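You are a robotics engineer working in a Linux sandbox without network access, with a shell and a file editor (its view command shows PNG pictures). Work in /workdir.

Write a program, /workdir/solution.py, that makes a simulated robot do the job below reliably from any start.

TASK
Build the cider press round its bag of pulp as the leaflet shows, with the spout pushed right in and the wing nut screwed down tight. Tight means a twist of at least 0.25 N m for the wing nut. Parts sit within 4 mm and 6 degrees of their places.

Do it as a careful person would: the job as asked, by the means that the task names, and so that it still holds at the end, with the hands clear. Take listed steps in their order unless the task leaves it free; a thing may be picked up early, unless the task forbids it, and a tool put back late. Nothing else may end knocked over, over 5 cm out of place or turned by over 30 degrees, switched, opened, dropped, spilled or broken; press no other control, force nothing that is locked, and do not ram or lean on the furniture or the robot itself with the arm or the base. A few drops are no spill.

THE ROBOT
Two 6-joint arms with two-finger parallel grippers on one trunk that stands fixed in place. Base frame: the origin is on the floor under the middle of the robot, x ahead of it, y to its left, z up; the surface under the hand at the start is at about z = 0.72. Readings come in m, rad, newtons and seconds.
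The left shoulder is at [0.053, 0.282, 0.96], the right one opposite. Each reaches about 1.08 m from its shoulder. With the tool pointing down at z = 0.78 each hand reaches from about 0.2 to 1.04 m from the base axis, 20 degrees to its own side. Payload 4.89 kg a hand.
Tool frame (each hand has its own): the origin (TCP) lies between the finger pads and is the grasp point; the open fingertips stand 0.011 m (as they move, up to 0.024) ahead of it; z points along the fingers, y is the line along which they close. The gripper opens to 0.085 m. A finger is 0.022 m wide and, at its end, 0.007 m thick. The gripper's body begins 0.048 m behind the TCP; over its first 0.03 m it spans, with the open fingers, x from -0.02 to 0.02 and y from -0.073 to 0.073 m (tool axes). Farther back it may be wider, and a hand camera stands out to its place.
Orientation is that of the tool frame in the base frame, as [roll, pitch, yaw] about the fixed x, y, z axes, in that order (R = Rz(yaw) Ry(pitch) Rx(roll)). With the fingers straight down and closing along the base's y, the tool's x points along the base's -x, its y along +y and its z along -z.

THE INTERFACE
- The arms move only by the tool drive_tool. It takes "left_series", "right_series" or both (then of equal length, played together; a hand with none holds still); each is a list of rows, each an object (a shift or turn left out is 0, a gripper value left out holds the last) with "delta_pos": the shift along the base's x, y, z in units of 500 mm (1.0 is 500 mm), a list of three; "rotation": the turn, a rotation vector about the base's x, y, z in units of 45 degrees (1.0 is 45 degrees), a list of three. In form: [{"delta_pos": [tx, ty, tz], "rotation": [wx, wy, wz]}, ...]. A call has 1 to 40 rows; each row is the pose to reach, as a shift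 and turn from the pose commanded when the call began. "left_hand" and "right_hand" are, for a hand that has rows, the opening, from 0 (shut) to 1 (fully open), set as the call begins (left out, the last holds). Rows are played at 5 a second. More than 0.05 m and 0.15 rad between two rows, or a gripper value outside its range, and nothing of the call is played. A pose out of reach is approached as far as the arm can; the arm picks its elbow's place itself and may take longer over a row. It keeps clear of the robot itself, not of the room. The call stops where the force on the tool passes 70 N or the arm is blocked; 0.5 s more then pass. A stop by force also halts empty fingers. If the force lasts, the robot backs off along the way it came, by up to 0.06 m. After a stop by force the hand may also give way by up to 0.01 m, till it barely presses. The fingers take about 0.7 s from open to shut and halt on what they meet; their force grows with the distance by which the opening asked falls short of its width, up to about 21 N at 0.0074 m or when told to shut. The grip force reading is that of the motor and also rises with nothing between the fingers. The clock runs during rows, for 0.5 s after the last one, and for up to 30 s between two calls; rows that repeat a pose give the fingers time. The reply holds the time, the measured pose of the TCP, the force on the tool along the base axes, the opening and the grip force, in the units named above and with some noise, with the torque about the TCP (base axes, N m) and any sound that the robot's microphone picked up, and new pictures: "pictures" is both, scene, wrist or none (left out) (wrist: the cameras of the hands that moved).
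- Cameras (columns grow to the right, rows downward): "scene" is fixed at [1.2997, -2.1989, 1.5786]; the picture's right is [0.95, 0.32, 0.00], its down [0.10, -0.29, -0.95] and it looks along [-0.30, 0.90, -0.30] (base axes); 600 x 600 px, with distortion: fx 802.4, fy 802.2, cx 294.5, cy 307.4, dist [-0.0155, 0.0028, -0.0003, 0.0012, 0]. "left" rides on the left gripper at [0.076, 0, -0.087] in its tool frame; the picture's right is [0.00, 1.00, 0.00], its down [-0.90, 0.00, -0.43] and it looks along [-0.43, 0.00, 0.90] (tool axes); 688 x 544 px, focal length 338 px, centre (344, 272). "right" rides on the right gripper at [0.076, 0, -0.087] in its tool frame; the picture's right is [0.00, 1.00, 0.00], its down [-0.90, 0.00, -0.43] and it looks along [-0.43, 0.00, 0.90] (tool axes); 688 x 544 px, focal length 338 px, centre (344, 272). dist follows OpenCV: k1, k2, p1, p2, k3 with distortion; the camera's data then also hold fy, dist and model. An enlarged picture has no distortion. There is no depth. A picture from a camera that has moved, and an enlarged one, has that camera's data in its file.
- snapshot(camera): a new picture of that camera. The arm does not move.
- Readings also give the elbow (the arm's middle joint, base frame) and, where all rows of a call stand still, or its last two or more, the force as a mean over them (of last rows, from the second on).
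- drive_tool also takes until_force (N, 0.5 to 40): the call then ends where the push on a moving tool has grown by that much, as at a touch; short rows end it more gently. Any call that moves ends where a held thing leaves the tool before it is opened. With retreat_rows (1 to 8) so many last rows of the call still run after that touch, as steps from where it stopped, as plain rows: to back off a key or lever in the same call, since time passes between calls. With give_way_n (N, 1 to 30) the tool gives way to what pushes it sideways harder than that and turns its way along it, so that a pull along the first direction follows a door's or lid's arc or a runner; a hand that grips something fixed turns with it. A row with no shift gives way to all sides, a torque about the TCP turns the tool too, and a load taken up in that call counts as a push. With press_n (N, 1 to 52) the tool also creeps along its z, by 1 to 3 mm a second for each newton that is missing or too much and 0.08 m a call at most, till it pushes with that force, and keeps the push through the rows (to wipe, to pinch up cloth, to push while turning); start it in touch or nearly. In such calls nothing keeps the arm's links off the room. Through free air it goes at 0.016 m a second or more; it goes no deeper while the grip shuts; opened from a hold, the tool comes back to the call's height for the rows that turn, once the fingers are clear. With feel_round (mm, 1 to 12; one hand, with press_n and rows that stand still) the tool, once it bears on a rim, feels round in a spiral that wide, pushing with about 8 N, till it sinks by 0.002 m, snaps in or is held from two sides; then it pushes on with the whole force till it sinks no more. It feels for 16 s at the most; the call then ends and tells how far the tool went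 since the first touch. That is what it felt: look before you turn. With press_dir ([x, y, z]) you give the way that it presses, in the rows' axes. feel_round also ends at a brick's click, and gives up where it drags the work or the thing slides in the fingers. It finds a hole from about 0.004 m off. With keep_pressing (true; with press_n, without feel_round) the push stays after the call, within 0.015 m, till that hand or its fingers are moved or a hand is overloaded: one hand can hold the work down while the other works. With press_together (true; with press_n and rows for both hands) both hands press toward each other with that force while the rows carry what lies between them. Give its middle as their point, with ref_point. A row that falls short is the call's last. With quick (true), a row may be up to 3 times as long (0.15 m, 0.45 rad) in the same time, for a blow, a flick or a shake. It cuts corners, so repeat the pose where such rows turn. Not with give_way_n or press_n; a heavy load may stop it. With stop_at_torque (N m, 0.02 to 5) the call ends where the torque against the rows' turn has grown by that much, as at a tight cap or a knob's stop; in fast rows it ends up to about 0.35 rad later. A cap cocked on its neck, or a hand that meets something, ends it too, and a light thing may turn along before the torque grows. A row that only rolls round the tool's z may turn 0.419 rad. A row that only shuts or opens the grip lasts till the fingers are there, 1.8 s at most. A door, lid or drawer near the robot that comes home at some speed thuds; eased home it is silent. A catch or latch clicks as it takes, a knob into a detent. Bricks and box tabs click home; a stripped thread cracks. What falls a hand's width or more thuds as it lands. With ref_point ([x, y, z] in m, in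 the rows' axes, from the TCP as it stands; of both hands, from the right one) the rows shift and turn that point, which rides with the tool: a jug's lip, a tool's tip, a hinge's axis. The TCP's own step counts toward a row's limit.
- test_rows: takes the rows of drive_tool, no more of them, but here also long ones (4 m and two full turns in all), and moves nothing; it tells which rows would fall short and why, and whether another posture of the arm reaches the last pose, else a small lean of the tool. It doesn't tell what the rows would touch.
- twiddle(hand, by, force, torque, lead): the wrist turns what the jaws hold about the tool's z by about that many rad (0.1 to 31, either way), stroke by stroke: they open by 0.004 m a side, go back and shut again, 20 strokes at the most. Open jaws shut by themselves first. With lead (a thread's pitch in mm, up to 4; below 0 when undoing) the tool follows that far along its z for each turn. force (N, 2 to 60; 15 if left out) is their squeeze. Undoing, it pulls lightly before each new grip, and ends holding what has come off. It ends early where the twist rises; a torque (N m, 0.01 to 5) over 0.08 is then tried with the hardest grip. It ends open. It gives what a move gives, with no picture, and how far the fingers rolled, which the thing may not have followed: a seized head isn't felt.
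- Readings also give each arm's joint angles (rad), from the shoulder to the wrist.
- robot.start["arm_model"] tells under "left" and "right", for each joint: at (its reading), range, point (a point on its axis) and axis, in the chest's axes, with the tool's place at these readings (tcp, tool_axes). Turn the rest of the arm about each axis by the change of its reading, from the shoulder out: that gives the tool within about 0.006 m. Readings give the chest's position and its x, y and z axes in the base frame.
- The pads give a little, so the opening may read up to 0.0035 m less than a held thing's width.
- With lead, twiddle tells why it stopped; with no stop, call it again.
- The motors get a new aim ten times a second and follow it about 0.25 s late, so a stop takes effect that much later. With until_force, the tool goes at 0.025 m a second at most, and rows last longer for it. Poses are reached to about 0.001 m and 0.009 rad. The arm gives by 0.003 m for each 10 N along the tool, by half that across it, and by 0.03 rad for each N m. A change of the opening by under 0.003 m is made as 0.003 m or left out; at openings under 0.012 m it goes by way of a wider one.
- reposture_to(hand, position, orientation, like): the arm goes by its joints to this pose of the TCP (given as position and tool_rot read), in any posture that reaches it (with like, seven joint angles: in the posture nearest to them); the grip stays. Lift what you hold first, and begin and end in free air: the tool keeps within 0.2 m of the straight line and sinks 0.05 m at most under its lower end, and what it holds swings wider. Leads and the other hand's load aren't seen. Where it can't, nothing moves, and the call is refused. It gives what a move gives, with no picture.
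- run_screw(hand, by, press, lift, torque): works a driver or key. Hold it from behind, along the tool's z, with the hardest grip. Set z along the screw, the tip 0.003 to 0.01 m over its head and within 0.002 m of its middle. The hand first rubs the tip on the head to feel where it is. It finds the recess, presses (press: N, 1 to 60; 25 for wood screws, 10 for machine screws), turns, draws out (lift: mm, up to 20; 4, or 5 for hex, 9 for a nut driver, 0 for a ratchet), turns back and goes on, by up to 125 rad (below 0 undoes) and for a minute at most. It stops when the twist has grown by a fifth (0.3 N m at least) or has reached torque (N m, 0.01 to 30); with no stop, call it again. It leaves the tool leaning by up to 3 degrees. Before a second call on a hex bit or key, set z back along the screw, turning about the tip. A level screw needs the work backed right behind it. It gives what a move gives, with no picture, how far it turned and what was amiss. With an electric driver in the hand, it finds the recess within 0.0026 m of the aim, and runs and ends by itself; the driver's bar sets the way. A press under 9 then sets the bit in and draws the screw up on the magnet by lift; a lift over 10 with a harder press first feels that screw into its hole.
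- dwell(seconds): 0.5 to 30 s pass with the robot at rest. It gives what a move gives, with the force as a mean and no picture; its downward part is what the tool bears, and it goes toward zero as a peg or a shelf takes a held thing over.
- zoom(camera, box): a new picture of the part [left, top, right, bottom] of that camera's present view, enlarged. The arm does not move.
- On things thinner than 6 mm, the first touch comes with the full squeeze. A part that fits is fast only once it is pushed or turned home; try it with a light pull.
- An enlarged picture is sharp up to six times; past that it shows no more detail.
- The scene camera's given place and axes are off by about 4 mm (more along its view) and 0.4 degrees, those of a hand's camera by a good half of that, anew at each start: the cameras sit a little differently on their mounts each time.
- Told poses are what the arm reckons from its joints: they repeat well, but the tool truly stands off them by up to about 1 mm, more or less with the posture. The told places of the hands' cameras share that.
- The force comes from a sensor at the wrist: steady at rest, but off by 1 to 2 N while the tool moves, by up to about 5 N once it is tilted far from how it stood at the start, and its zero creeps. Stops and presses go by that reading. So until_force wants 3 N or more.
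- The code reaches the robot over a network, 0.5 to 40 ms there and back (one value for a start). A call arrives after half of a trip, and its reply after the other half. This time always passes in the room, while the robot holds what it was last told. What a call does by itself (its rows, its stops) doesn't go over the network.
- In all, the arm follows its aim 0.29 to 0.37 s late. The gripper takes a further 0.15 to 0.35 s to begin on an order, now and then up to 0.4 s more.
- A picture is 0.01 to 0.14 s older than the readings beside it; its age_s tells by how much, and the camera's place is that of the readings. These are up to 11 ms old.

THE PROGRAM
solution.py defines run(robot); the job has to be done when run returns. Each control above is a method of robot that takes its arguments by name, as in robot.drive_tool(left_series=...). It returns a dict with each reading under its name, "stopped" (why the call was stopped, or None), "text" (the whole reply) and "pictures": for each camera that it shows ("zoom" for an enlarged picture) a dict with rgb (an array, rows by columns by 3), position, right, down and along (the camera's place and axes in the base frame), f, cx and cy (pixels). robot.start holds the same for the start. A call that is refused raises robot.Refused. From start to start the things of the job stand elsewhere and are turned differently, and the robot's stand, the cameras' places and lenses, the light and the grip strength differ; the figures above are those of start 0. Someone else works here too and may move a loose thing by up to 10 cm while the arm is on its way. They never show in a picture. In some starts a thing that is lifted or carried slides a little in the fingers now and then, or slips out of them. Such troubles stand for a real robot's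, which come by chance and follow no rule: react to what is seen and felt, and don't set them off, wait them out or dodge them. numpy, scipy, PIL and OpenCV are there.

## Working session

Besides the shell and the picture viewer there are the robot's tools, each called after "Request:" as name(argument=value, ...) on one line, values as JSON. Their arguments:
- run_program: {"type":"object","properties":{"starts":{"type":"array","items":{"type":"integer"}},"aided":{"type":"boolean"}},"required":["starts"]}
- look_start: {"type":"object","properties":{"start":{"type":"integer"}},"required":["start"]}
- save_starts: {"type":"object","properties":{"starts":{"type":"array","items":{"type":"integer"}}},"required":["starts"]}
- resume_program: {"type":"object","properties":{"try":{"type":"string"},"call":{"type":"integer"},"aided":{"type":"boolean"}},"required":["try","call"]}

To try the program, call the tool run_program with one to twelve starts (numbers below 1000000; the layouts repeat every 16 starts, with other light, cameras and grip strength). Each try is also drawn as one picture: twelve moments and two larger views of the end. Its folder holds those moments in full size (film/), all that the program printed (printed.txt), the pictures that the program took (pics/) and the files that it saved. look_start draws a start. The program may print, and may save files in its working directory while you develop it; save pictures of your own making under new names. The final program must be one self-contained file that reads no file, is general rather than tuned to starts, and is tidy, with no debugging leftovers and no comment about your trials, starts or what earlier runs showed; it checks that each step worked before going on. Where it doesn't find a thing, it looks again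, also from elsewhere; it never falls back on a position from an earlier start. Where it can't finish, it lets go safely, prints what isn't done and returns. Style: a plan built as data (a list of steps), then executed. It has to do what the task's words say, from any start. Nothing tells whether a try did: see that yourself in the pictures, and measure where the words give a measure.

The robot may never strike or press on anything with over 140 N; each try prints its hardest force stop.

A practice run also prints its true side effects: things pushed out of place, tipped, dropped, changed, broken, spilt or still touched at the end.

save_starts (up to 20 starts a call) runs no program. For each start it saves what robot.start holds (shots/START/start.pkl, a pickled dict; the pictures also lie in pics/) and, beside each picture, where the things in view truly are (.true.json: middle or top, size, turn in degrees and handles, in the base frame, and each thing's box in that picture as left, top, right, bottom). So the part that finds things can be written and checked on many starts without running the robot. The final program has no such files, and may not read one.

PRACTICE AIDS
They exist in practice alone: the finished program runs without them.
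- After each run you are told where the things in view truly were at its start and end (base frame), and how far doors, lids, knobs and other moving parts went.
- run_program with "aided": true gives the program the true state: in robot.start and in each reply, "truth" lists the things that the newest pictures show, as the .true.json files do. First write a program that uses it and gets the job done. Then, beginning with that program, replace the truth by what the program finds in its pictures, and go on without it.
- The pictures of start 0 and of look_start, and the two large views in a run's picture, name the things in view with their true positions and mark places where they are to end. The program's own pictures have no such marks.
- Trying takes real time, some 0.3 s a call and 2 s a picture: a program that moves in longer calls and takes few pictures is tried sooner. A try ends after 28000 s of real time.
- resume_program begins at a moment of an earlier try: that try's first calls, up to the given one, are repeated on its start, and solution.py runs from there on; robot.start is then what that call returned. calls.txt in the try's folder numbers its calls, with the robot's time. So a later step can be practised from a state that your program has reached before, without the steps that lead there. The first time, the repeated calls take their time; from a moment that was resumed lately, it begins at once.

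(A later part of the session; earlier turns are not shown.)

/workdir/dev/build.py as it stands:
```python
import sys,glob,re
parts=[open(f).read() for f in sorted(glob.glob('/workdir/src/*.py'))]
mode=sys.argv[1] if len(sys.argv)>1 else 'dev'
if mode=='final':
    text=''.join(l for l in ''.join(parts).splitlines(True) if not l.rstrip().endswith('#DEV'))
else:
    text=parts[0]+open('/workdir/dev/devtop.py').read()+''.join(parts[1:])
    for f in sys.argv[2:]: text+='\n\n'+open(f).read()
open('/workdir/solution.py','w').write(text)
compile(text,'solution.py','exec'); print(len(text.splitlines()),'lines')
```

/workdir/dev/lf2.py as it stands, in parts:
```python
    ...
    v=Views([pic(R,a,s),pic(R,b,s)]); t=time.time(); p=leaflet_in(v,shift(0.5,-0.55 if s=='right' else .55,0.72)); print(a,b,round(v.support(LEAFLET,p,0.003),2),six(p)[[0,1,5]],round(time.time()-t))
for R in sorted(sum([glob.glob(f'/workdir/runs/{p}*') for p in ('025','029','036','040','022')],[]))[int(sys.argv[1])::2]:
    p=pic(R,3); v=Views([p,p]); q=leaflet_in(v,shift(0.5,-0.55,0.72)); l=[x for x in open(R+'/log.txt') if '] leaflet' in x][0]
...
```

```bash
cd /workdir && cp -r src dev/bak/src_042 && python dev/build.py final && awk 'length>120{print FILENAME": "FNR}' solution.py; grep -n -E 'DEV|log\(|mark\(|open\(|pickle|traceback|truth|TODO|start [0-9]' solution.py; python -m pyflakes solution.py 2>&1 | head; python - <<'E'
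import ast,re,collections
src=open('/workdir/solution.py').read(); t=ast.parse(src)
defs=set()
for n in ast.walk(t):
    if isinstance(n,(ast.FunctionDef,ast.ClassDef)): defs.add(n.name)
    if isinstance(n,ast.alias): defs.add((n.asname or n.name).split('.')[0])
for n in t.body:
    if isinstance(n,ast.Assign):
        for x in ast.walk(n):
            if isinstance(x,ast.Name) and isinstance(x.ctx,ast.Store): defs.add(x.id)
c=collections.Counter(re.findall(r'\w+',src))
print('used once:',[d for d in defs if c[d]<2])
# unused locals
for f in ast.walk(t):
    if isinstance(f,ast.FunctionDef):
        st={x.id for x in ast.walk(f) if isinstance(x,ast.Name) and isinstance(x.ctx,ast.Store)}
        ld={x.id for x in ast.walk(f) if isinstance(x,ast.Name) and isinstance(x.ctx,ast.Load)}
        args={a.arg for a in f.args.args}
        u=(st|args)-ld-{'_','self'}
        if u: print(f.name,u)
import builtins
names={x.id for x in ast.walk(t) if isinstance(x,ast.Name) and isinstance(x.ctx,ast.Load)}
stored={x.id for x in ast.walk(t) if isinstance(x,ast.Name) and isinstance(x.ctx,ast.Store)}|{a.arg for a in ast.walk(t) if isinstance(a,ast.arg)}|defs|set(dir(builtins))|{h.name for h in ast.walk(t) if isinstance(h,ast.ExceptHandler)}
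print('undefined',names-stored)
E
python -c "import solution; print(len(solution.PLAN))"; cat src/40_hand.py | grep -v '#DEV$'
```

```text
2192 lines
1771:    def ways_into_the_open(self, thing):
1791:        for spot, way, hand, stance in product(spots, islice(self.ways_into_the_open(thing), 4), hands, stances):
python3.13: No module named pyflakes
used once: []
anywhere {'grip', 'hand'}
undefined set()
28
# ---------------------------------------------------------------------------------------------
# An arm with its gripper and camera
# ---------------------------------------------------------------------------------------------

FULL_OPENING = 0.085
ROLL_LIMIT = 2.92
MOST_ROWS = 40
JOINTS = [0, 1, 3, 4, 5, 6]


def fingertip(width):
    """How far the fingertips stand ahead of the tool centre point at this opening."""
    return np.sqrt(0.057 ** 2 - (width / 2 - 0.0052) ** 2) - 0.0325


def gripper_balls(width):
    """The gripper as balls (x, y, z, radius) in the tool frame."""
    tip, side = fingertip(width), width / 2
    finger = [(0.006, side + 0.0045, tip - 0.005, 0.005), (0.005, side + 0.007, tip - 0.015, 0.007),
              (0.004, side + 0.007, tip - 0.028, 0.008), (0.005, side + 0.018, tip - 0.049, 0.014),
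              (0.002, 0.040 + side / 2.2, -0.047, 0.013), (0.002, 0.054 + side / 8, -0.068 - side / 3, 0.013)]
    balls = [(x * a, y * b, z, radius) for x, y, z, radius in finger for a in (-1, 1) for b in (-1, 1)]
    return np.array(balls + [(0, 0, -0.068, 0.021), (0, 0, -0.12, 0.04), (0, 0, -0.17, 0.042), (0, 0, -0.23, 0.05),
                             (-0.045, 0, -0.10, 0.025), (0.08, 0, -0.10, 0.021)])


def moved_balls(pose, balls):
    centres = apply(pose, balls[:, :3]).reshape(-1, 3)
    return np.c_[centres, np.resize(balls[:, 3], len(centres))]


def lowest_point(tools, width):
    """The least height of the gripper at a tool pose, or at any of several."""
    return (moved_balls(tools, gripper_balls(width))[:, 2:] @ (1, -1)).min()


class Hand:
    """One arm: what it can reach, how it moves and what its camera sees."""

    def __init__(self, robot, side, fence):
        self.robot, self.side, self.reading = robot, side, robot.start
        model = robot.start['arm_model'][side]
        self.chest = pose_of(np.transpose(robot.start['chest axes']), robot.start['chest position'])
        self.zero, self.limits, self.pivots, self.axes = (np.array(model[key])[JOINTS]
                                                          for key in ('at', 'range', 'point', 'axis'))
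        self.axes /= norm(self.axes, axis=1, keepdims=True)
        self.zero_tool = pose_of(Rotation.from_matrix(np.transpose(model['tool_axes'])).as_matrix(), model['tcp'])
        self.base = apply(self.chest, self.pivots)[0]
        # Parked nearer or further aside, the arm would swing its shoulder out over the table.
        self.home = shift(self.base[0] + 0.5, min(self.base[1] * 1.24, fence - 0.13), NOMINAL_TABLE + 0.48) @ DOWN
        self.parked = self.body(self.home)
        self.aim = self.tool
        self.tint = table_tint(robot.start['pictures'][side]['rgb'])
        self.mount = inv(self.tool) @ Picture(robot.start['pictures'][side], self.tint).told
        self.correction = np.eye(4)
        self.load = self.gripped = None

    @property
    def tool(self):
        rotation = Rotation.from_euler('xyz', self.reading[self.side + '_tool_rot'])
        return pose_of(rotation.as_matrix(), self.reading[self.side + '_position'])

    @property
    def width(self):
        return self.reading[self.side + '_width']

    @property
    def force(self):
        return np.array(self.reading.get(self.side + '_mean force', self.reading[self.side + '_ft_force']))

    @property
    def moment(self):
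        return np.array(self.reading[self.side + '_moment'])

    def holds(self):
        """Whether the fingers stand at the width of the load."""
        return max(0.0015, self.load.kind.width - 0.004) < self.width < self.load.kind.width + 0.004

    def chain(self, angles):
        """The tool's pose, and a point and the axis of each joint, at these joint angles."""
        pose, pivots, axes = self.chest, [], []
        rotations = Rotation.from_rotvec(self.axes * (angles - self.zero)[:, None]).as_matrix()
        for pivot, axis, rotation in zip(self.pivots, self.axes, rotations):
            pivots.append(pose[:3, :3] @ pivot + pose[:3, 3])
            axes.append(pose[:3, :3] @ axis)
            pose = pose @ pose_of(rotation, pivot - rotation @ pivot)
        return pose @ self.zero_tool, np.array(pivots), np.array(axes)

    def bearing(self, pose):
        return np.arctan2(*(pose[:2, 3] - self.base[:2])[::-1])

    def solve(self, target):
        """Joint angles for the tool pose in the arm's present posture, or None."""
        start, angles = self.chest @ self.zero_tool, self.zero.copy()
        swing = self.bearing(target) - self.bearing(start)
        angles[0] += swing * self.axes[0, 2]
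        angles[5] += wrapped(heading(target) - heading(start) - swing) * self.axes[5, 2]
        for _ in range(25):
            tool, pivots, axes = self.chain(angles)
            error = difference(target, tool)
            if norm(error) < 1e-4:
                angles[5] = wrapped(angles[5])
                return angles
            jacobian = np.c_[np.cross(axes, tool[:3, 3] - pivots), axes].T
            step = np.linalg.solve(jacobian.T @ jacobian + 1e-5 * np.eye(6), jacobian.T @ error)
            angles += step * min(1, 0.4 / abs(step).max())
            angles[:5] = np.clip(angles[:5], *self.limits[:5].T)
        return None

    def ease(self, *targets):
        """The least margin, in radians, to a straight elbow or a joint's limit at these tool poses."""
        least = np.inf
        for target in targets:
            angles = self.solve(target)
            if angles is None:
                return -1.0
            least = min(least, angles[2] - 0.25, 2.6 - angles[2], ROLL_LIMIT - abs(angles[5]),
                        abs(np.sin(angles[4])) - 0.25)
        return least

    def roll(self, target):
        """The wrist's angle at that tool pose, anticlockwise as seen from above."""
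        return self.solve(target)[5] * self.axes[5, 2]

    def links(self, target, upper_arm=0.06):
        """The arm as balls, with the tool at target."""
        pivots = self.chain(self.solve(target))[1]
        elbow = pivots[2] + (pivots[4] - pivots[3])
        links = [(pivots[1], elbow, upper_arm), (elbow, pivots[2], 0.06), (pivots[2], pivots[3], 0.05),
                 (pivots[3], pivots[4], 0.055), (pivots[4], pivots[5], 0.055)]
        return np.vstack([np.c_[np.linspace(start, end, 10), np.full(10, radius)] for start, end, radius in links])

    def body(self, target):
        return np.vstack([self.links(target), moved_balls(target, gripper_balls(0.03))])

    def raised(self, pose, height):
        """The pose at that height or above, drawn in towards the shoulder as far as the reach demands."""
        pose = shift(z=max(0.0, height - pose[2, 3])) @ pose
        inward = turn(z=self.bearing(pose))[:3, 0] * -0.015
        nearer = (shift(*(inward * count)) @ pose for count in range(15))
        return next((option for option in nearer if self.ease(option) > 0), pose)

    def way(self, start, end, step=0.04, turn_step=0.13):
        """Poses along the straight way from start to end, turning the way round that the wrist allows."""
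        first, last = self.solve(start), self.solve(end)
        yaw = 0.0 if first is None or last is None else (last - first)[[0, 5]] @ self.axes[[0, 5], 2]
        rest = difference(turn(z=-yaw) @ end, start)[3:]
        offset = end[:3, 3] - start[:3, 3]
        count = int(max(norm(offset) / step, norm(rest + (0, 0, yaw)) / turn_step)) + 1
        return [pose_of((turn(z=yaw * share) @ turn(*(rest * share)) @ start)[:3, :3], start[:3, 3] + offset * share)
                for share in np.arange(1, count + 1) / count]

    def path(self, targets, step=0.04):
        poses = [self.aim]
        for target in targets:
            poses += self.way(poses[-1], target, step)
        return poses

    def play(self, poses, width=None, **options):
        """Drive through the poses; returns why the arm stopped short, or None."""
        if width is not None:
            options[self.side + '_hand'] = min(1.0, width / FULL_OPENING)
        while poses:
            steps = np.array([difference(pose, self.aim) for pose in poses[:MOST_ROWS]])
            count = int(np.argmax(np.append(norm(steps[:, 3:], axis=1) > 2.9, True)))
            rows = [{'delta_pos': (step[:3] / 0.5).tolist(), 'rotation': (step[3:] / (np.pi / 4)).tolist()}
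                    for step in steps[:count]]
            self.reading = self.robot.drive_tool(**{self.side + '_series': rows}, **options)
            stopped = self.reading['stopped']
            if stopped:
                self.aim = self.reached([self.aim] + poses[:count]) if "row's line" in stopped else self.tool
                if self.load is not None and 'left the tool' in stopped:
                    self.rest()
                    raise Setback(f'the {self.load.kind.name} slipped from the {self.side} hand')
                return stopped
            self.aim, poses = poses[count - 1], poses[count:]
        return None

    def reached(self, poses):
        """The place on the line through the poses that is nearest to the tool."""
        line = [displaced(start, share * difference(end, start))
                for start, end in zip(poses, poses[1:]) for share in np.linspace(0, 1, 11)]
        return min(line, key=lambda pose: norm(pose[:3, 3] - self.tool[:3, 3]))

    def move(self, *targets, width=None, step=0.04):
        """Move through free air along straight lines."""
        poses = self.path(targets, step)
        stopped = self.play(poses[1:] + poses[-1:], width)
        if stopped or norm(self.tool[:3, 3] - targets[-1][:3, 3]) > 0.01:
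            self.aim = self.tool
            raise Setback(f'the {self.side} hand did not get where it was sent ({stopped})')
        if norm(poses[-1][:3, 3] - poses[-2][:3, 3]) > 0.004:
            self.aim = self.tool

    def touch(self, target, force, step=0.002, **options):
        """Creep towards target; returns whether a push of that force ended the move."""
        step = max(step, norm(target[:3, 3] - self.aim[:3, 3]) / (MOST_ROWS - 1))
        stopped = self.play(self.way(self.aim, target, step, 0.02), until_force=force, **options)
        if stopped and 'blocked' in stopped:
            raise Setback(f'the {self.side} arm was blocked')
        return stopped is not None

    def rest(self, width=None):
        """Stand still, setting the opening if one is given."""
        self.play([self.aim] * (3 if width is None else 1), width)

    def look(self, points=None):
        """A picture from this hand, enlarged to the points if any are given."""
        if points is None:
            data = self.robot.snapshot(camera=self.side)['pictures'][self.side]
        else:
            whole = self.robot.start['pictures'][self.side]
            size = np.array(whole['rgb'].shape[1::-1])
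            local = apply(inv(self.tool @ self.mount @ self.correction), points)
            pixels = (whole['cx'], whole['cy']) + whole['f'] * local[:, :2] / np.maximum(local[:, 2:], 0.02)
            half = size * np.clip(((np.ptp(pixels, axis=0) + 24) / size).max(), 1 / 5, 1) / 2
            middle = np.clip((pixels.min(0) + pixels.max(0)) / 2, half, size - half)
            box = np.round([middle - half, middle + half]).astype(int).ravel().tolist()
            data = self.robot.zoom(camera=self.side, box=box)['pictures']['zoom']
        return Picture(data, self.tint, self.correction)
```

Request:
run_program(starts=[100,105,108,111])

```text
start 100: the program ran to its end; ended at 1178 s after 547 calls; force stops 0; side effects: none; picture: runs/043_start100/film.png
truly, at the start (base frame, m): press pan middle [0.502, -0.172, 0.84], turned 107.0 degrees; oak stave middle [0.537, -0.59, 0.79], turned 167.0 degrees; oak stave middle [0.55, -0.534, 0.79], turned 167.0 degrees; oak stave middle [0.562, -0.477, 0.79], turned 167.0 degrees; oak stave middle [0.575, -0.421, 0.79], turned 167.0 degrees; oak stave middle [0.489, -0.55, 0.79], turned 167.0 degrees; oak stave middle [0.501, -0.493, 0.79], turned 167.0 degrees; oak stave middle [0.514, -0.437, 0.79], turned 167.0 degrees; oak stave middle [0.449, 0.059, 0.79], turned 158.0 degrees; oak stave middle [0.471, 0.113, 0.79], turned 158.0 degrees; oak stave middle [0.492, 0.167, 0.79], turned 158.0 degrees; oak stave middle [0.514, 0.221, 0.79], turned 158.0 degrees; oak stave middle [0.408, 0.107, 0.79], turned 158.0 degrees; oak stave middle [0.429, 0.161, 0.79], turned 158.0 degrees; oak stave middle [0.451, 0.215, 0.79], turned 158.0 degrees; basket hoop middle [0.75, -0.585, 0.741], turned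 -36.0 degrees
truly, at the end (base frame, m): press pan middle [0.494, -0.175, 0.84], turned 106.0 degrees; oak stave middle [0.533, -0.234, 0.834], turned 132.0 degrees; oak stave middle [0.47, -0.252, 0.834], turned 81.0 degrees; oak stave middle [0.504, -0.25, 0.834], turned -73.0 degrees; oak stave middle [0.551, -0.207, 0.834], turned 158.0 degrees; oak stave middle [0.439, -0.24, 0.834], turned -125.0 degrees; oak stave middle [0.417, -0.215, 0.834], turned 29.0 degrees; oak stave middle [0.407, -0.183, 0.834], turned -176.0 degrees; oak stave middle [0.494, -0.104, 0.834], turned -99.0 degrees; oak stave middle [0.525, -0.116, 0.834], turned -125.0 degrees; oak stave middle [0.461, -0.107, 0.834], turned -74.0 degrees; oak stave middle [0.432, -0.122, 0.834], turned -48.0 degrees; oak stave middle [0.557, -0.174, 0.834], turned -176.0 degrees; oak stave middle [0.547, -0.142, 0.834], turned -151.0 degrees; oak stave middle [0.412, -0.15, 0.834], turned -22.0 degrees; basket hoop middle [0.483, -0.178, 0.903], turned 106.0 degrees
Setback while trying to slip the plate on the spindle: the fingers met something on their way to the plate.
Setback while trying to slip the plate on the spindle: the plate was not where it had been.
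The press is built, and its wing nut is tight.

start 105: the program ran to its end; ended at 1221 s after 585 calls; force stops 0; side effects: none; picture: runs/043_start105/film.png
truly, at the start (base frame, m): press pan middle [0.481, -0.155, 0.84], turned -110.0 degrees; oak stave middle [0.494, -0.551, 0.79], turned 154.0 degrees; oak stave middle [0.52, -0.499, 0.79], turned 154.0 degrees; oak stave middle [0.545, -0.446, 0.79], turned 154.0 degrees; oak stave middle [0.57, -0.394, 0.79], turned 154.0 degrees; oak stave middle [0.457, -0.5, 0.79], turned 154.0 degrees; oak stave middle [0.482, -0.448, 0.79], turned 154.0 degrees; oak stave middle [0.507, -0.396, 0.79], turned 154.0 degrees; oak stave middle [0.514, 0.098, 0.79], turned -166.0 degrees; oak stave middle [0.5, 0.155, 0.79], turned -166.0 degrees; oak stave middle [0.487, 0.211, 0.79], turned -166.0 degrees; oak stave middle [0.473, 0.267, 0.79], turned -166.0 degrees; oak stave middle [0.453, 0.113, 0.79], turned -166.0 degrees; oak stave middle [0.439, 0.17, 0.79], turned -166.0 degrees; oak stave middle [0.425, 0.226, 0.79], turned -166.0 degrees; basket hoop middle [0.725, -0.607, 0.741], turned -104.0 degrees
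truly, at the end (base frame, m): press pan middle [0.486, -0.156, 0.84], turned -110.0 degrees; oak stave middle [0.427, -0.184, 0.834], turned -162.0 degrees; oak stave middle [0.444, -0.213, 0.834], turned -136.0 degrees; oak stave middle [0.505, -0.235, 0.834], turned 95.0 degrees; oak stave middle [0.537, -0.224, 0.834], turned 121.0 degrees; oak stave middle [0.472, -0.231, 0.834], turned 70.0 degrees; oak stave middle [0.56, -0.202, 0.834], turned 147.0 degrees; oak stave middle [0.523, -0.09, 0.834], turned 70.0 degrees; oak stave middle [0.552, -0.108, 0.834], turned 44.0 degrees; oak stave middle [0.49, -0.086, 0.834], turned 96.0 degrees; oak stave middle [0.459, -0.096, 0.834], turned 121.0 degrees; oak stave middle [0.423, -0.15, 0.834], turned -7.0 degrees; oak stave middle [0.569, -0.137, 0.834], turned -161.0 degrees; oak stave middle [0.572, -0.17, 0.834], turned -7.0 degrees; oak stave middle [0.435, -0.119, 0.834], turned 147.0 degrees; basket hoop middle [0.498, -0.159, 0.903], turned 69.0 degrees
Setback while trying to slip the plate on the spindle: the fingers met something on their way to the plate.
Setback while trying to slip the plate on the spindle: the plate was not where it had been.
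Setback while trying to start the wing nut on the spindle: the wing nut slipped from the left hand.
Setback while trying to start the wing nut on the spindle: the wing nut slipped from the left hand.
The press is built, and its wing nut is tight.

start 108: the program ran to its end; ended at 1114 s after 518 calls; force stops 0; side effects: none; picture: runs/043_start108/film.png
truly, at the start (base frame, m): press pan middle [0.69, -0.114, 0.84], turned 78.0 degrees; oak stave middle [0.63, -0.535, 0.79], turned 179.0 degrees; oak stave middle [0.631, -0.477, 0.79], turned 179.0 degrees; oak stave middle [0.631, -0.419, 0.79], turned 179.0 degrees; oak stave middle [0.632, -0.361, 0.79], turned 179.0 degrees; oak stave middle [0.574, -0.505, 0.79], turned 179.0 degrees; oak stave middle [0.575, -0.447, 0.79], turned 179.0 degrees; oak stave middle [0.576, -0.389, 0.79], turned 179.0 degrees; oak stave middle [0.582, 0.113, 0.79], turned -171.0 degrees; oak stave middle [0.573, 0.171, 0.79], turned -171.0 degrees; oak stave middle [0.563, 0.228, 0.79], turned -171.0 degrees; oak stave middle [0.554, 0.285, 0.79], turned -171.0 degrees; oak stave middle [0.522, 0.133, 0.79], turned -171.0 degrees; oak stave middle [0.513, 0.19, 0.79], turned -171.0 degrees; oak stave middle [0.503, 0.247, 0.79], turned -171.0 degrees; basket hoop middle [0.769, -0.507, 0.741], turned -93.0 degrees
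truly, at the end (base frame, m): press pan middle [0.682, -0.114, 0.84], turned 78.0 degrees; oak stave middle [0.594, -0.112, 0.834], turned 1.0 degrees; oak stave middle [0.603, -0.144, 0.834], turned -154.0 degrees; oak stave middle [0.653, -0.038, 0.834], turned 104.0 degrees; oak stave middle [0.686, -0.038, 0.834], turned 78.0 degrees; oak stave middle [0.624, -0.17, 0.834], turned 52.0 degrees; oak stave middle [0.654, -0.185, 0.834], turned 78.0 degrees; oak stave middle [0.687, -0.184, 0.834], turned 103.0 degrees; oak stave middle [0.745, -0.11, 0.834], turned 0.0 degrees; oak stave middle [0.716, -0.052, 0.834], turned 52.0 degrees; oak stave middle [0.602, -0.079, 0.834], turned -25.0 degrees; oak stave middle [0.623, -0.053, 0.834], turned 129.0 degrees; oak stave middle [0.717, -0.169, 0.834], turned 129.0 degrees; oak stave middle [0.738, -0.143, 0.834], turned 155.0 degrees; oak stave middle [0.737, -0.078, 0.834], turned 26.0 degrees; basket hoop middle [0.669, -0.112, 0.903], turned -103.0 degrees
The press is built, and its wing nut is tight.

start 111: the program ran to its end; ended at 1179 s after 539 calls; force stops 0; side effects: none; picture: runs/043_start111/film.png
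truly, at the start (base frame, m): press pan middle [0.684, -0.172, 0.84], turned 3.0 degrees; oak stave middle [0.743, -0.528, 0.79], turned 179.0 degrees; oak stave middle [0.744, -0.47, 0.79], turned 179.0 degrees; oak stave middle [0.745, -0.412, 0.79], turned 179.0 degrees; oak stave middle [0.745, -0.354, 0.79], turned 179.0 degrees; oak stave middle [0.687, -0.498, 0.79], turned 179.0 degrees; oak stave middle [0.688, -0.44, 0.79], turned 179.0 degrees; oak stave middle [0.689, -0.382, 0.79], turned 179.0 degrees; oak stave middle [0.607, 0.055, 0.79], turned -176.0 degrees; oak stave middle [0.603, 0.113, 0.79], turned -176.0 degrees; oak stave middle [0.598, 0.171, 0.79], turned -176.0 degrees; oak stave middle [0.594, 0.229, 0.79], turned -176.0 degrees; oak stave middle [0.549, 0.08, 0.79], turned -176.0 degrees; oak stave middle [0.545, 0.138, 0.79], turned -176.0 degrees; oak stave middle [0.54, 0.195, 0.79], turned -176.0 degrees; basket hoop middle [0.89, -0.596, 0.741], turned 19.0 degrees
truly, at the end (base frame, m): press pan middle [0.679, -0.169, 0.84], turned -3.0 degrees; oak stave middle [0.723, -0.218, 0.834], turned -55.0 degrees; oak stave middle [0.614, -0.12, 0.834], turned -29.0 degrees; oak stave middle [0.658, -0.229, 0.834], turned -106.0 degrees; oak stave middle [0.692, -0.23, 0.834], turned -80.0 degrees; oak stave middle [0.605, -0.152, 0.834], turned -3.0 degrees; oak stave middle [0.611, -0.185, 0.834], turned -158.0 degrees; oak stave middle [0.63, -0.212, 0.834], turned -132.0 degrees; oak stave middle [0.7, -0.084, 0.834], turned -106.0 degrees; oak stave middle [0.754, -0.161, 0.834], turned -3.0 degrees; oak stave middle [0.729, -0.1, 0.834], turned 48.0 degrees; oak stave middle [0.636, -0.095, 0.834], turned 125.0 degrees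; oak stave middle [0.667, -0.082, 0.834], turned -80.0 degrees; oak stave middle [0.745, -0.192, 0.834], turned -29.0 degrees; oak stave middle [0.749, -0.128, 0.834], turned 22.0 degrees; basket hoop middle [0.68, -0.156, 0.903], turned -3.0 degrees
The press is built, and its wing nut is tight.
```

```bash
cd /workdir && ls runs/043_start100 && ls runs/043_start100/pics | wc -l && for s in 100 105 108 111; do ls -la --time-style=full-iso runs/043_start$s/film.png; done; sed -n 1,5p runs/043_start100/calls.txt; cat dev/show.py; ls runs/043_start100/pics | sed -n '1,12p'
```

```text
calls.txt
film
film.png
pics
printed.txt
solution.py
278
-rw-r--r-- 1 agent agent 1318404 1970-01-01 00:00:00.000000000 +0000 runs/043_start100/film.png
-rw-r--r-- 1 agent agent 1271446 1970-01-01 00:00:00.000000000 +0000 runs/043_start105/film.png
-rw-r--r-- 1 agent agent 1311167 1970-01-01 00:00:00.000000000 +0000 runs/043_start108/film.png
-rw-r--r-- 1 agent agent 1363565 1970-01-01 00:00:00.000000000 +0000 runs/043_start111/film.png
1 3.5 s drive_tool
2 7.4 s drive_tool
3 7.4 s snapshot
4 9.3 s drive_tool
5 9.3 s snapshot
import sys,glob,cv2,numpy as np
run,n,sc=sys.argv[1],int(sys.argv[2]),float(sys.argv[3])
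R=sorted(glob.glob(f'/workdir/runs/{run}*'),key=len)[0]
fs=[f for p in sys.argv[4:] for f in sorted(glob.glob(f'{R}/{p}'))]
ims=[cv2.resize(cv2.imread(f),(688,544)) for f in fs]
for i,f in zip(ims,fs): cv2.putText(i,f.split('/')[-1][:-4],(8,30),0,1,(0,255,255),2)
while len(ims)%n: ims.append(ims[0]*0)
W=np.vstack([np.hstack(ims[i:i+n]) for i in range(0,len(ims),n)])
cv2.imwrite('/workdir/pics/m1.png',cv2.resize(W,None,fx=sc,fy=sc,interpolation=cv2.INTER_AREA)); print(len(fs),W.shape)
000_left.json
000_left.png
000_right.json
000_right.png
000_scene.json
000_scene.png
004_right.json
004_right.png
006_right.json
006_right.png
009_right.json
009_right.png
```

View /workdir/runs/043_start100/film.png

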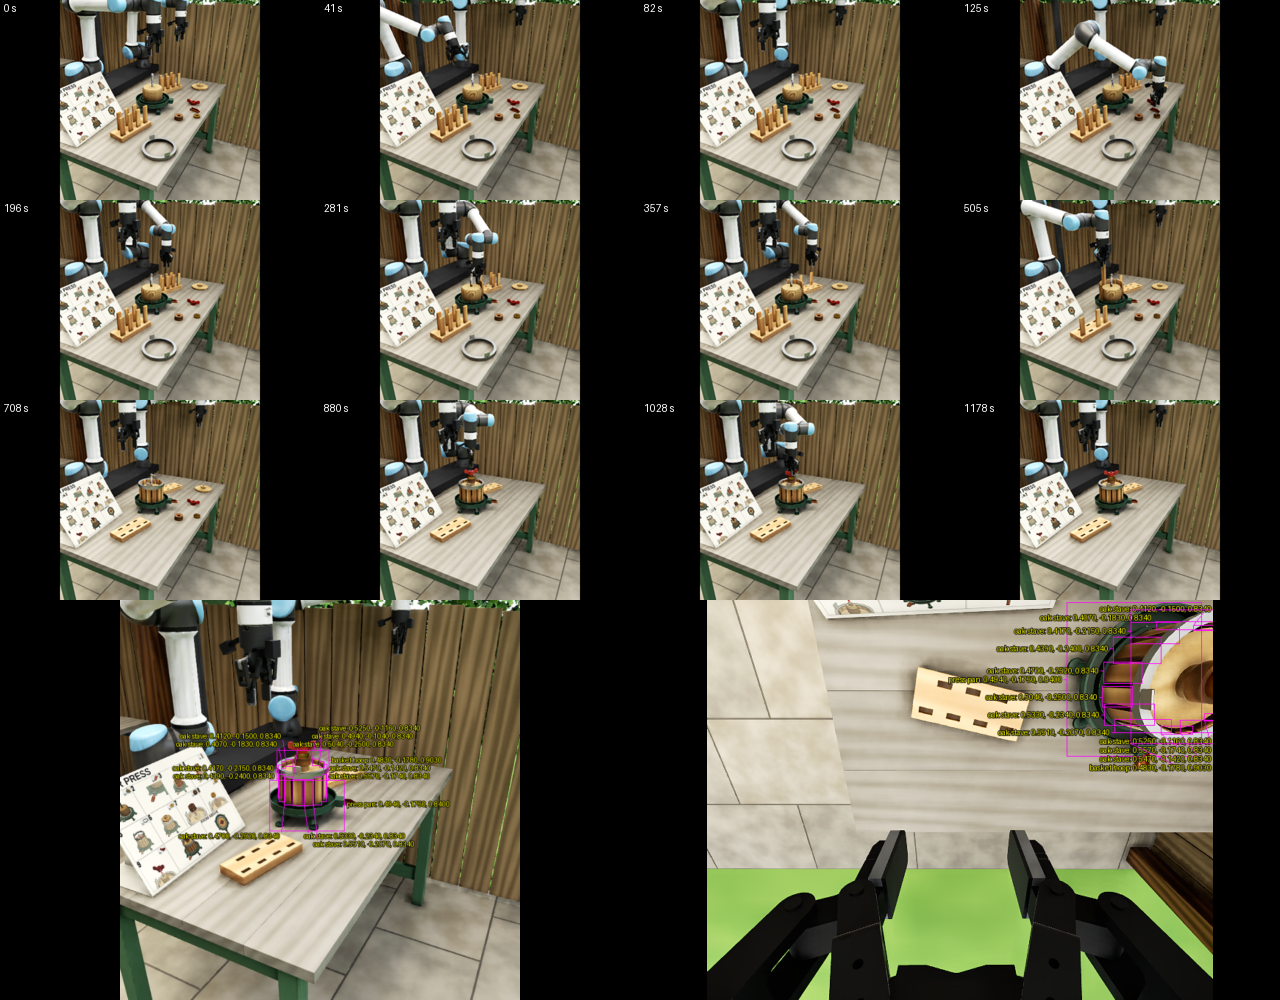

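View /workdir/runs/043_start105/film.png

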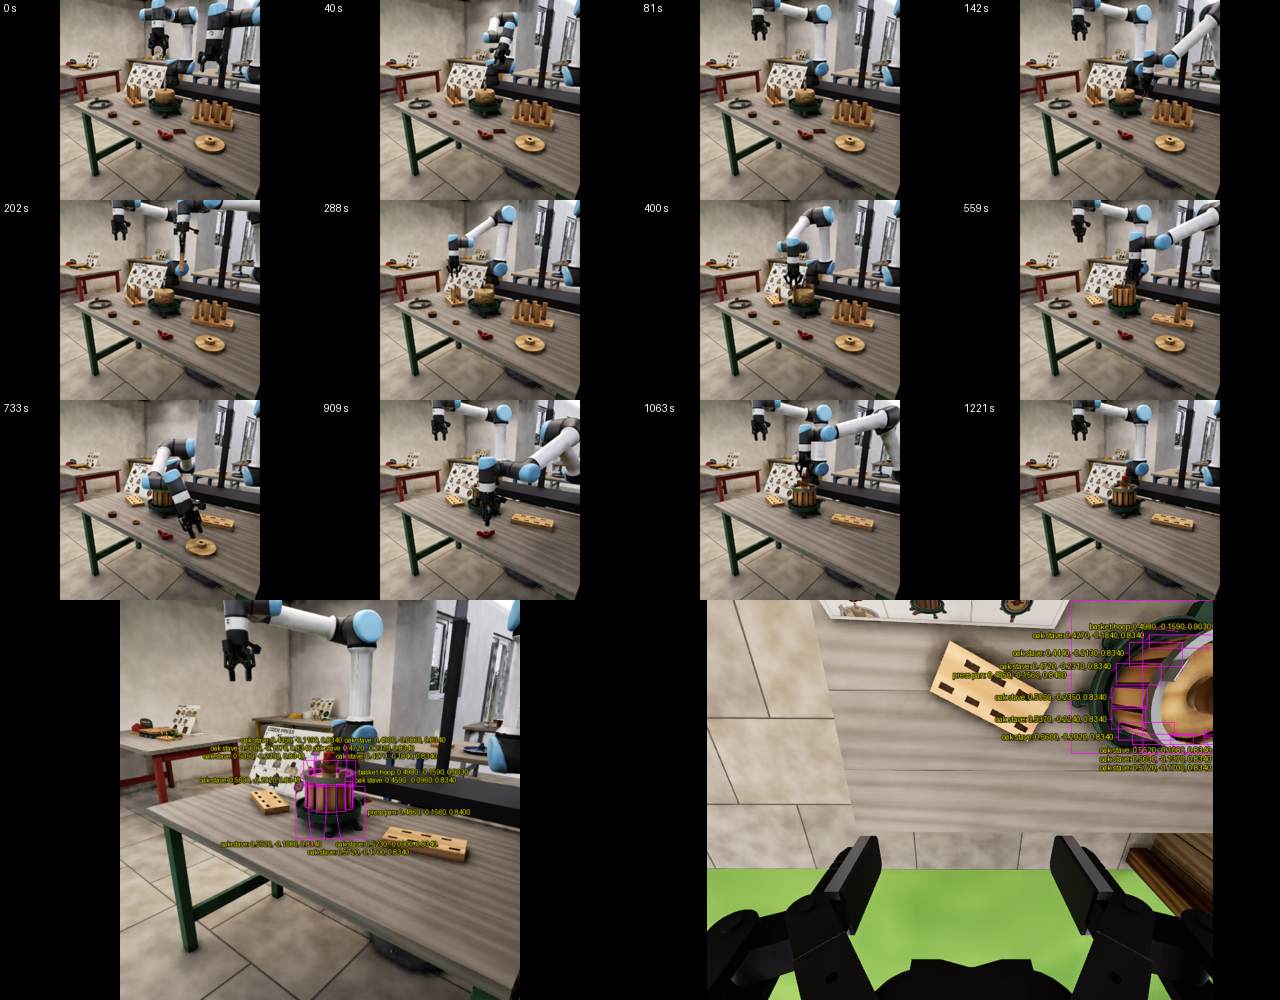

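```bash
cd /workdir && for s in 100 105; do echo == $s; awk '$2>660 && $2<760' runs/043_start$s/calls.txt | tr '\n' ';' | sed 's/ s / /g; s/drive_tool/d/g'; echo; done
```

```text
== 100
313 661.3 d;314 663.3 d;315 670.1 d;316 670.1 zoom;317 670.4 zoom;318 671.5 d;319 672.9 d;320 677.6 d;321 678.9 d;322 680.4 d;323 680.4 zoom;324 682.9 d;325 682.9 zoom;326 690.4 d;327 690.4 zoom;328 691.6 d;329 693.9 d;330 695.1 d;331 696.2 d;332 697.7 d;333 703.4 d;334 703.4 zoom;335 707.7 d;336 713.4 d;337 713.4 zoom;338 719.9 d;339 719.9 zoom;340 721.5 d;341 722.5 d;342 726.3 d;343 729.6 d;344 729.6 zoom;345 730.1 zoom;346 732.9 d;347 732.9 snapshot;348 735.5 d;349 739.0 d;350 739.0 snapshot;351 739.2 zoom;352 742.7 d;353 749.4 d;354 749.4 zoom;355 750.6 d;356 753.5 d;357 755.6 d;358 757.5 d;
== 105
323 660.9 d;324 660.9 zoom;325 666.3 d;326 666.3 zoom;327 673.6 d;328 673.6 zoom;329 674.8 d;330 677.2 d;331 678.4 d;332 679.4 d;333 680.9 d;334 686.3 d;335 686.3 zoom;336 690.5 d;337 696.1 d;338 696.1 zoom;339 702.2 d;340 702.2 zoom;341 703.8 d;342 704.8 d;343 708.7 d;344 712.0 d;345 712.0 zoom;346 712.4 zoom;347 715.2 d;348 715.2 snapshot;349 717.8 d;350 721.4 d;351 721.4 snapshot;352 721.7 zoom;353 725.3 d;354 732.2 d;355 732.2 zoom;356 733.4 d;357 736.2 d;358 738.2 d;359 740.1 d;360 746.2 d;361 746.2 zoom;362 747.5 d;363 748.5 d;364 757.0 d;365 758.2 d;366 759.8 d;367 759.8 zoom;
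```

```bash
cd /workdir && ls runs/043_start100/pics | grep png | sed -n '1,400p' | awk -F_ '$1>=330 && $1<=365' | tr '\n' ' '; echo; ls runs/043_start105/pics | grep png | awk -F_ '$1>=330 && $1<=365' | tr '\n' ' '; python - <<'E'
import cv2,glob,numpy as np
rows=[]
for s in (100,105):
    fs=[f for f in sorted(glob.glob(f'/workdir/runs/043_start{s}/pics/*.png')) if 334<=int(f.split('/')[-1][:3])<=357][:8]
    ims=[]
    for f in fs:
        i=cv2.resize(cv2.imread(f),(344,272)); cv2.putText(i,f'{s} '+f.split('/')[-1][:-4],(4,18),0,.55,(0,255,255),2); ims.append(i)
    while len(ims)<8: ims.append(ims[0]*0)
    rows+= [np.hstack(ims[:4]),np.hstack(ims[4:])]
cv2.imwrite('/workdir/pics/m1.png',np.vstack(rows))
E
```

```text
334_zoom.png 337_zoom.png 344_zoom.png 345_zoom.png 351_zoom.png 354_zoom.png 361_zoom.png 362_zoom.png 
330_zoom.png 337_zoom.png 339_zoom.png 345_zoom.png 346_zoom.png 353_zoom.png 356_zoom.png 363_zoom.png 364_zoom.png 
```

View /workdir/pics/m1.png

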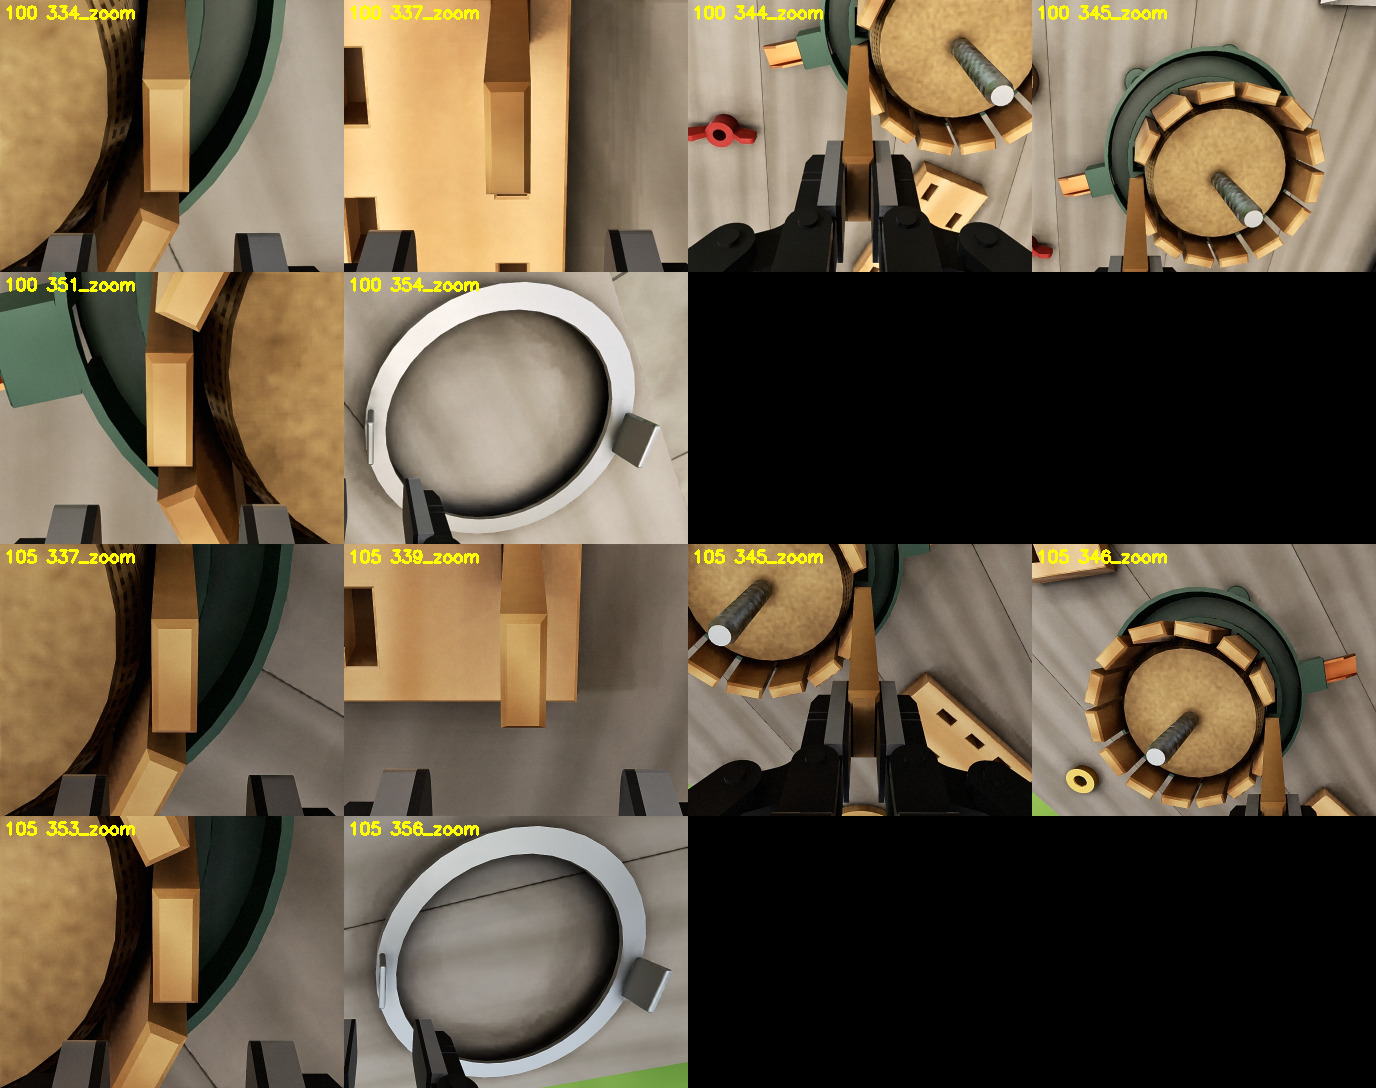

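```bash
cd /workdir && python - <<'E'
import cv2,glob,numpy as np
rows=[]
for s in (100,105):
    fs=[f for f in sorted(glob.glob(f'/workdir/runs/043_start{s}/pics/*.png')) if 367<=int(f.split('/')[-1][:3])<=400][:8]
    ims=[]
    for f in fs:
        i=cv2.resize(cv2.imread(f),(300,238)); cv2.putText(i,f'{s} '+f.split('/')[-1][:-4],(4,18),0,.55,(0,255,255),2); ims.append(i)
    while len(ims)<8: ims.append(ims[0]*0)
    rows+= [np.hstack(ims[:4]),np.hstack(ims[4:])]
cv2.imwrite('/workdir/pics/m2.png',np.vstack(rows))
E
```

```text
(no output)
```

View /workdir/pics/m2.png

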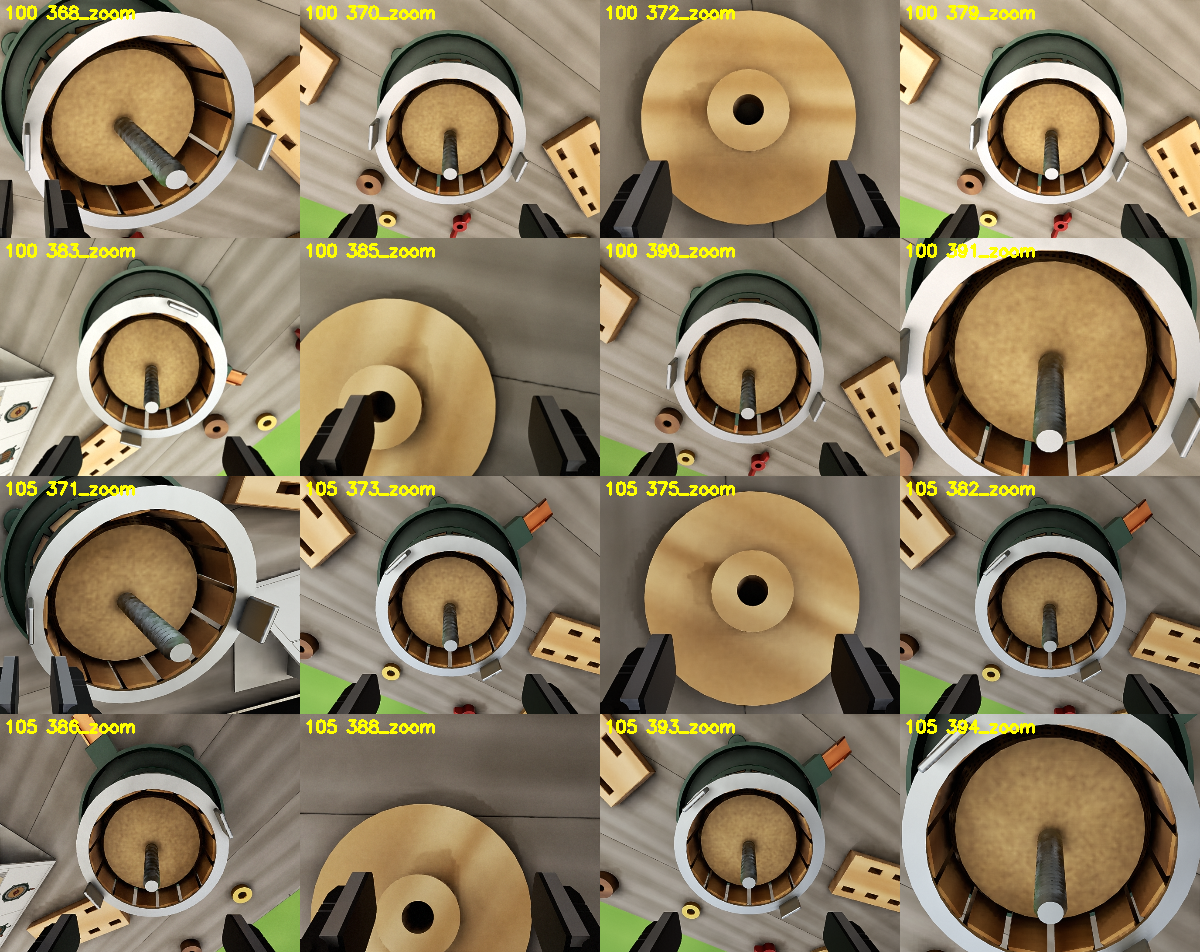

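```bash
cd /workdir && cat > dev/ends.py <<'E'
import sys,glob,cv2,numpy as np
rows=[]
for R in [r for p in sys.argv[1:] for r in sorted(glob.glob(f'/workdir/runs/{p}*'))]:
    film=sorted(glob.glob(R+'/film/*.png'))
    i=cv2.imread([f for f in film if 'scene' in f or True][-1])
    last=sorted(glob.glob(R+'/pics/*zoom.png'))[-1]
    rows.append((R,film,last))
ims=[]
for R,film,last in rows:
    F=cv2.imread(R+'/film.png')[600:1000,120:520]
    fs=[f for f in film if cv2.imread(f).shape[:2]==(600,600)]
    a=cv2.resize(cv2.imread(fs[-1])[150:450,150:450],(380,380),interpolation=cv2.INTER_CUBIC)
    b=cv2.resize(cv2.imread(last),(300,238)); b=np.vstack([b,np.zeros((142,300,3),np.uint8)])
    cv2.putText(b,R.split('/')[-1],(4,280),0,.7,(0,255,255),2)
    ims.append(np.hstack([a,b]))
while len(ims)%2: ims.append(ims[0]*0)
cv2.imwrite('/workdir/pics/ends.png',np.vstack([np.hstack(ims[i:i+2]) for i in range(0,len(ims),2)]))
E
ls runs/043_start108/film; python dev/ends.py 043
```

```text
00_0s.png
01_44s.png
02_85s.png
03_123s.png
04_179s.png
05_253s.png
06_401s.png
07_556s.png
08_725s.png
09_850s.png
10_1000s.png
11_1114s.pngTraceback (most recent call last):
  File "/workdir/dev/ends.py", line 12, in <module>
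    a=cv2.resize(cv2.imread(fs[-1])[150:450,150:450],(380,380),interpolation=cv2.INTER_CUBIC)
                            ~~^^^^
IndexError: list index out of range
```

View /workdir/pics/ends.png

```text
The path /workdir/pics/ends.png does not exist. Please provide a valid path.
```

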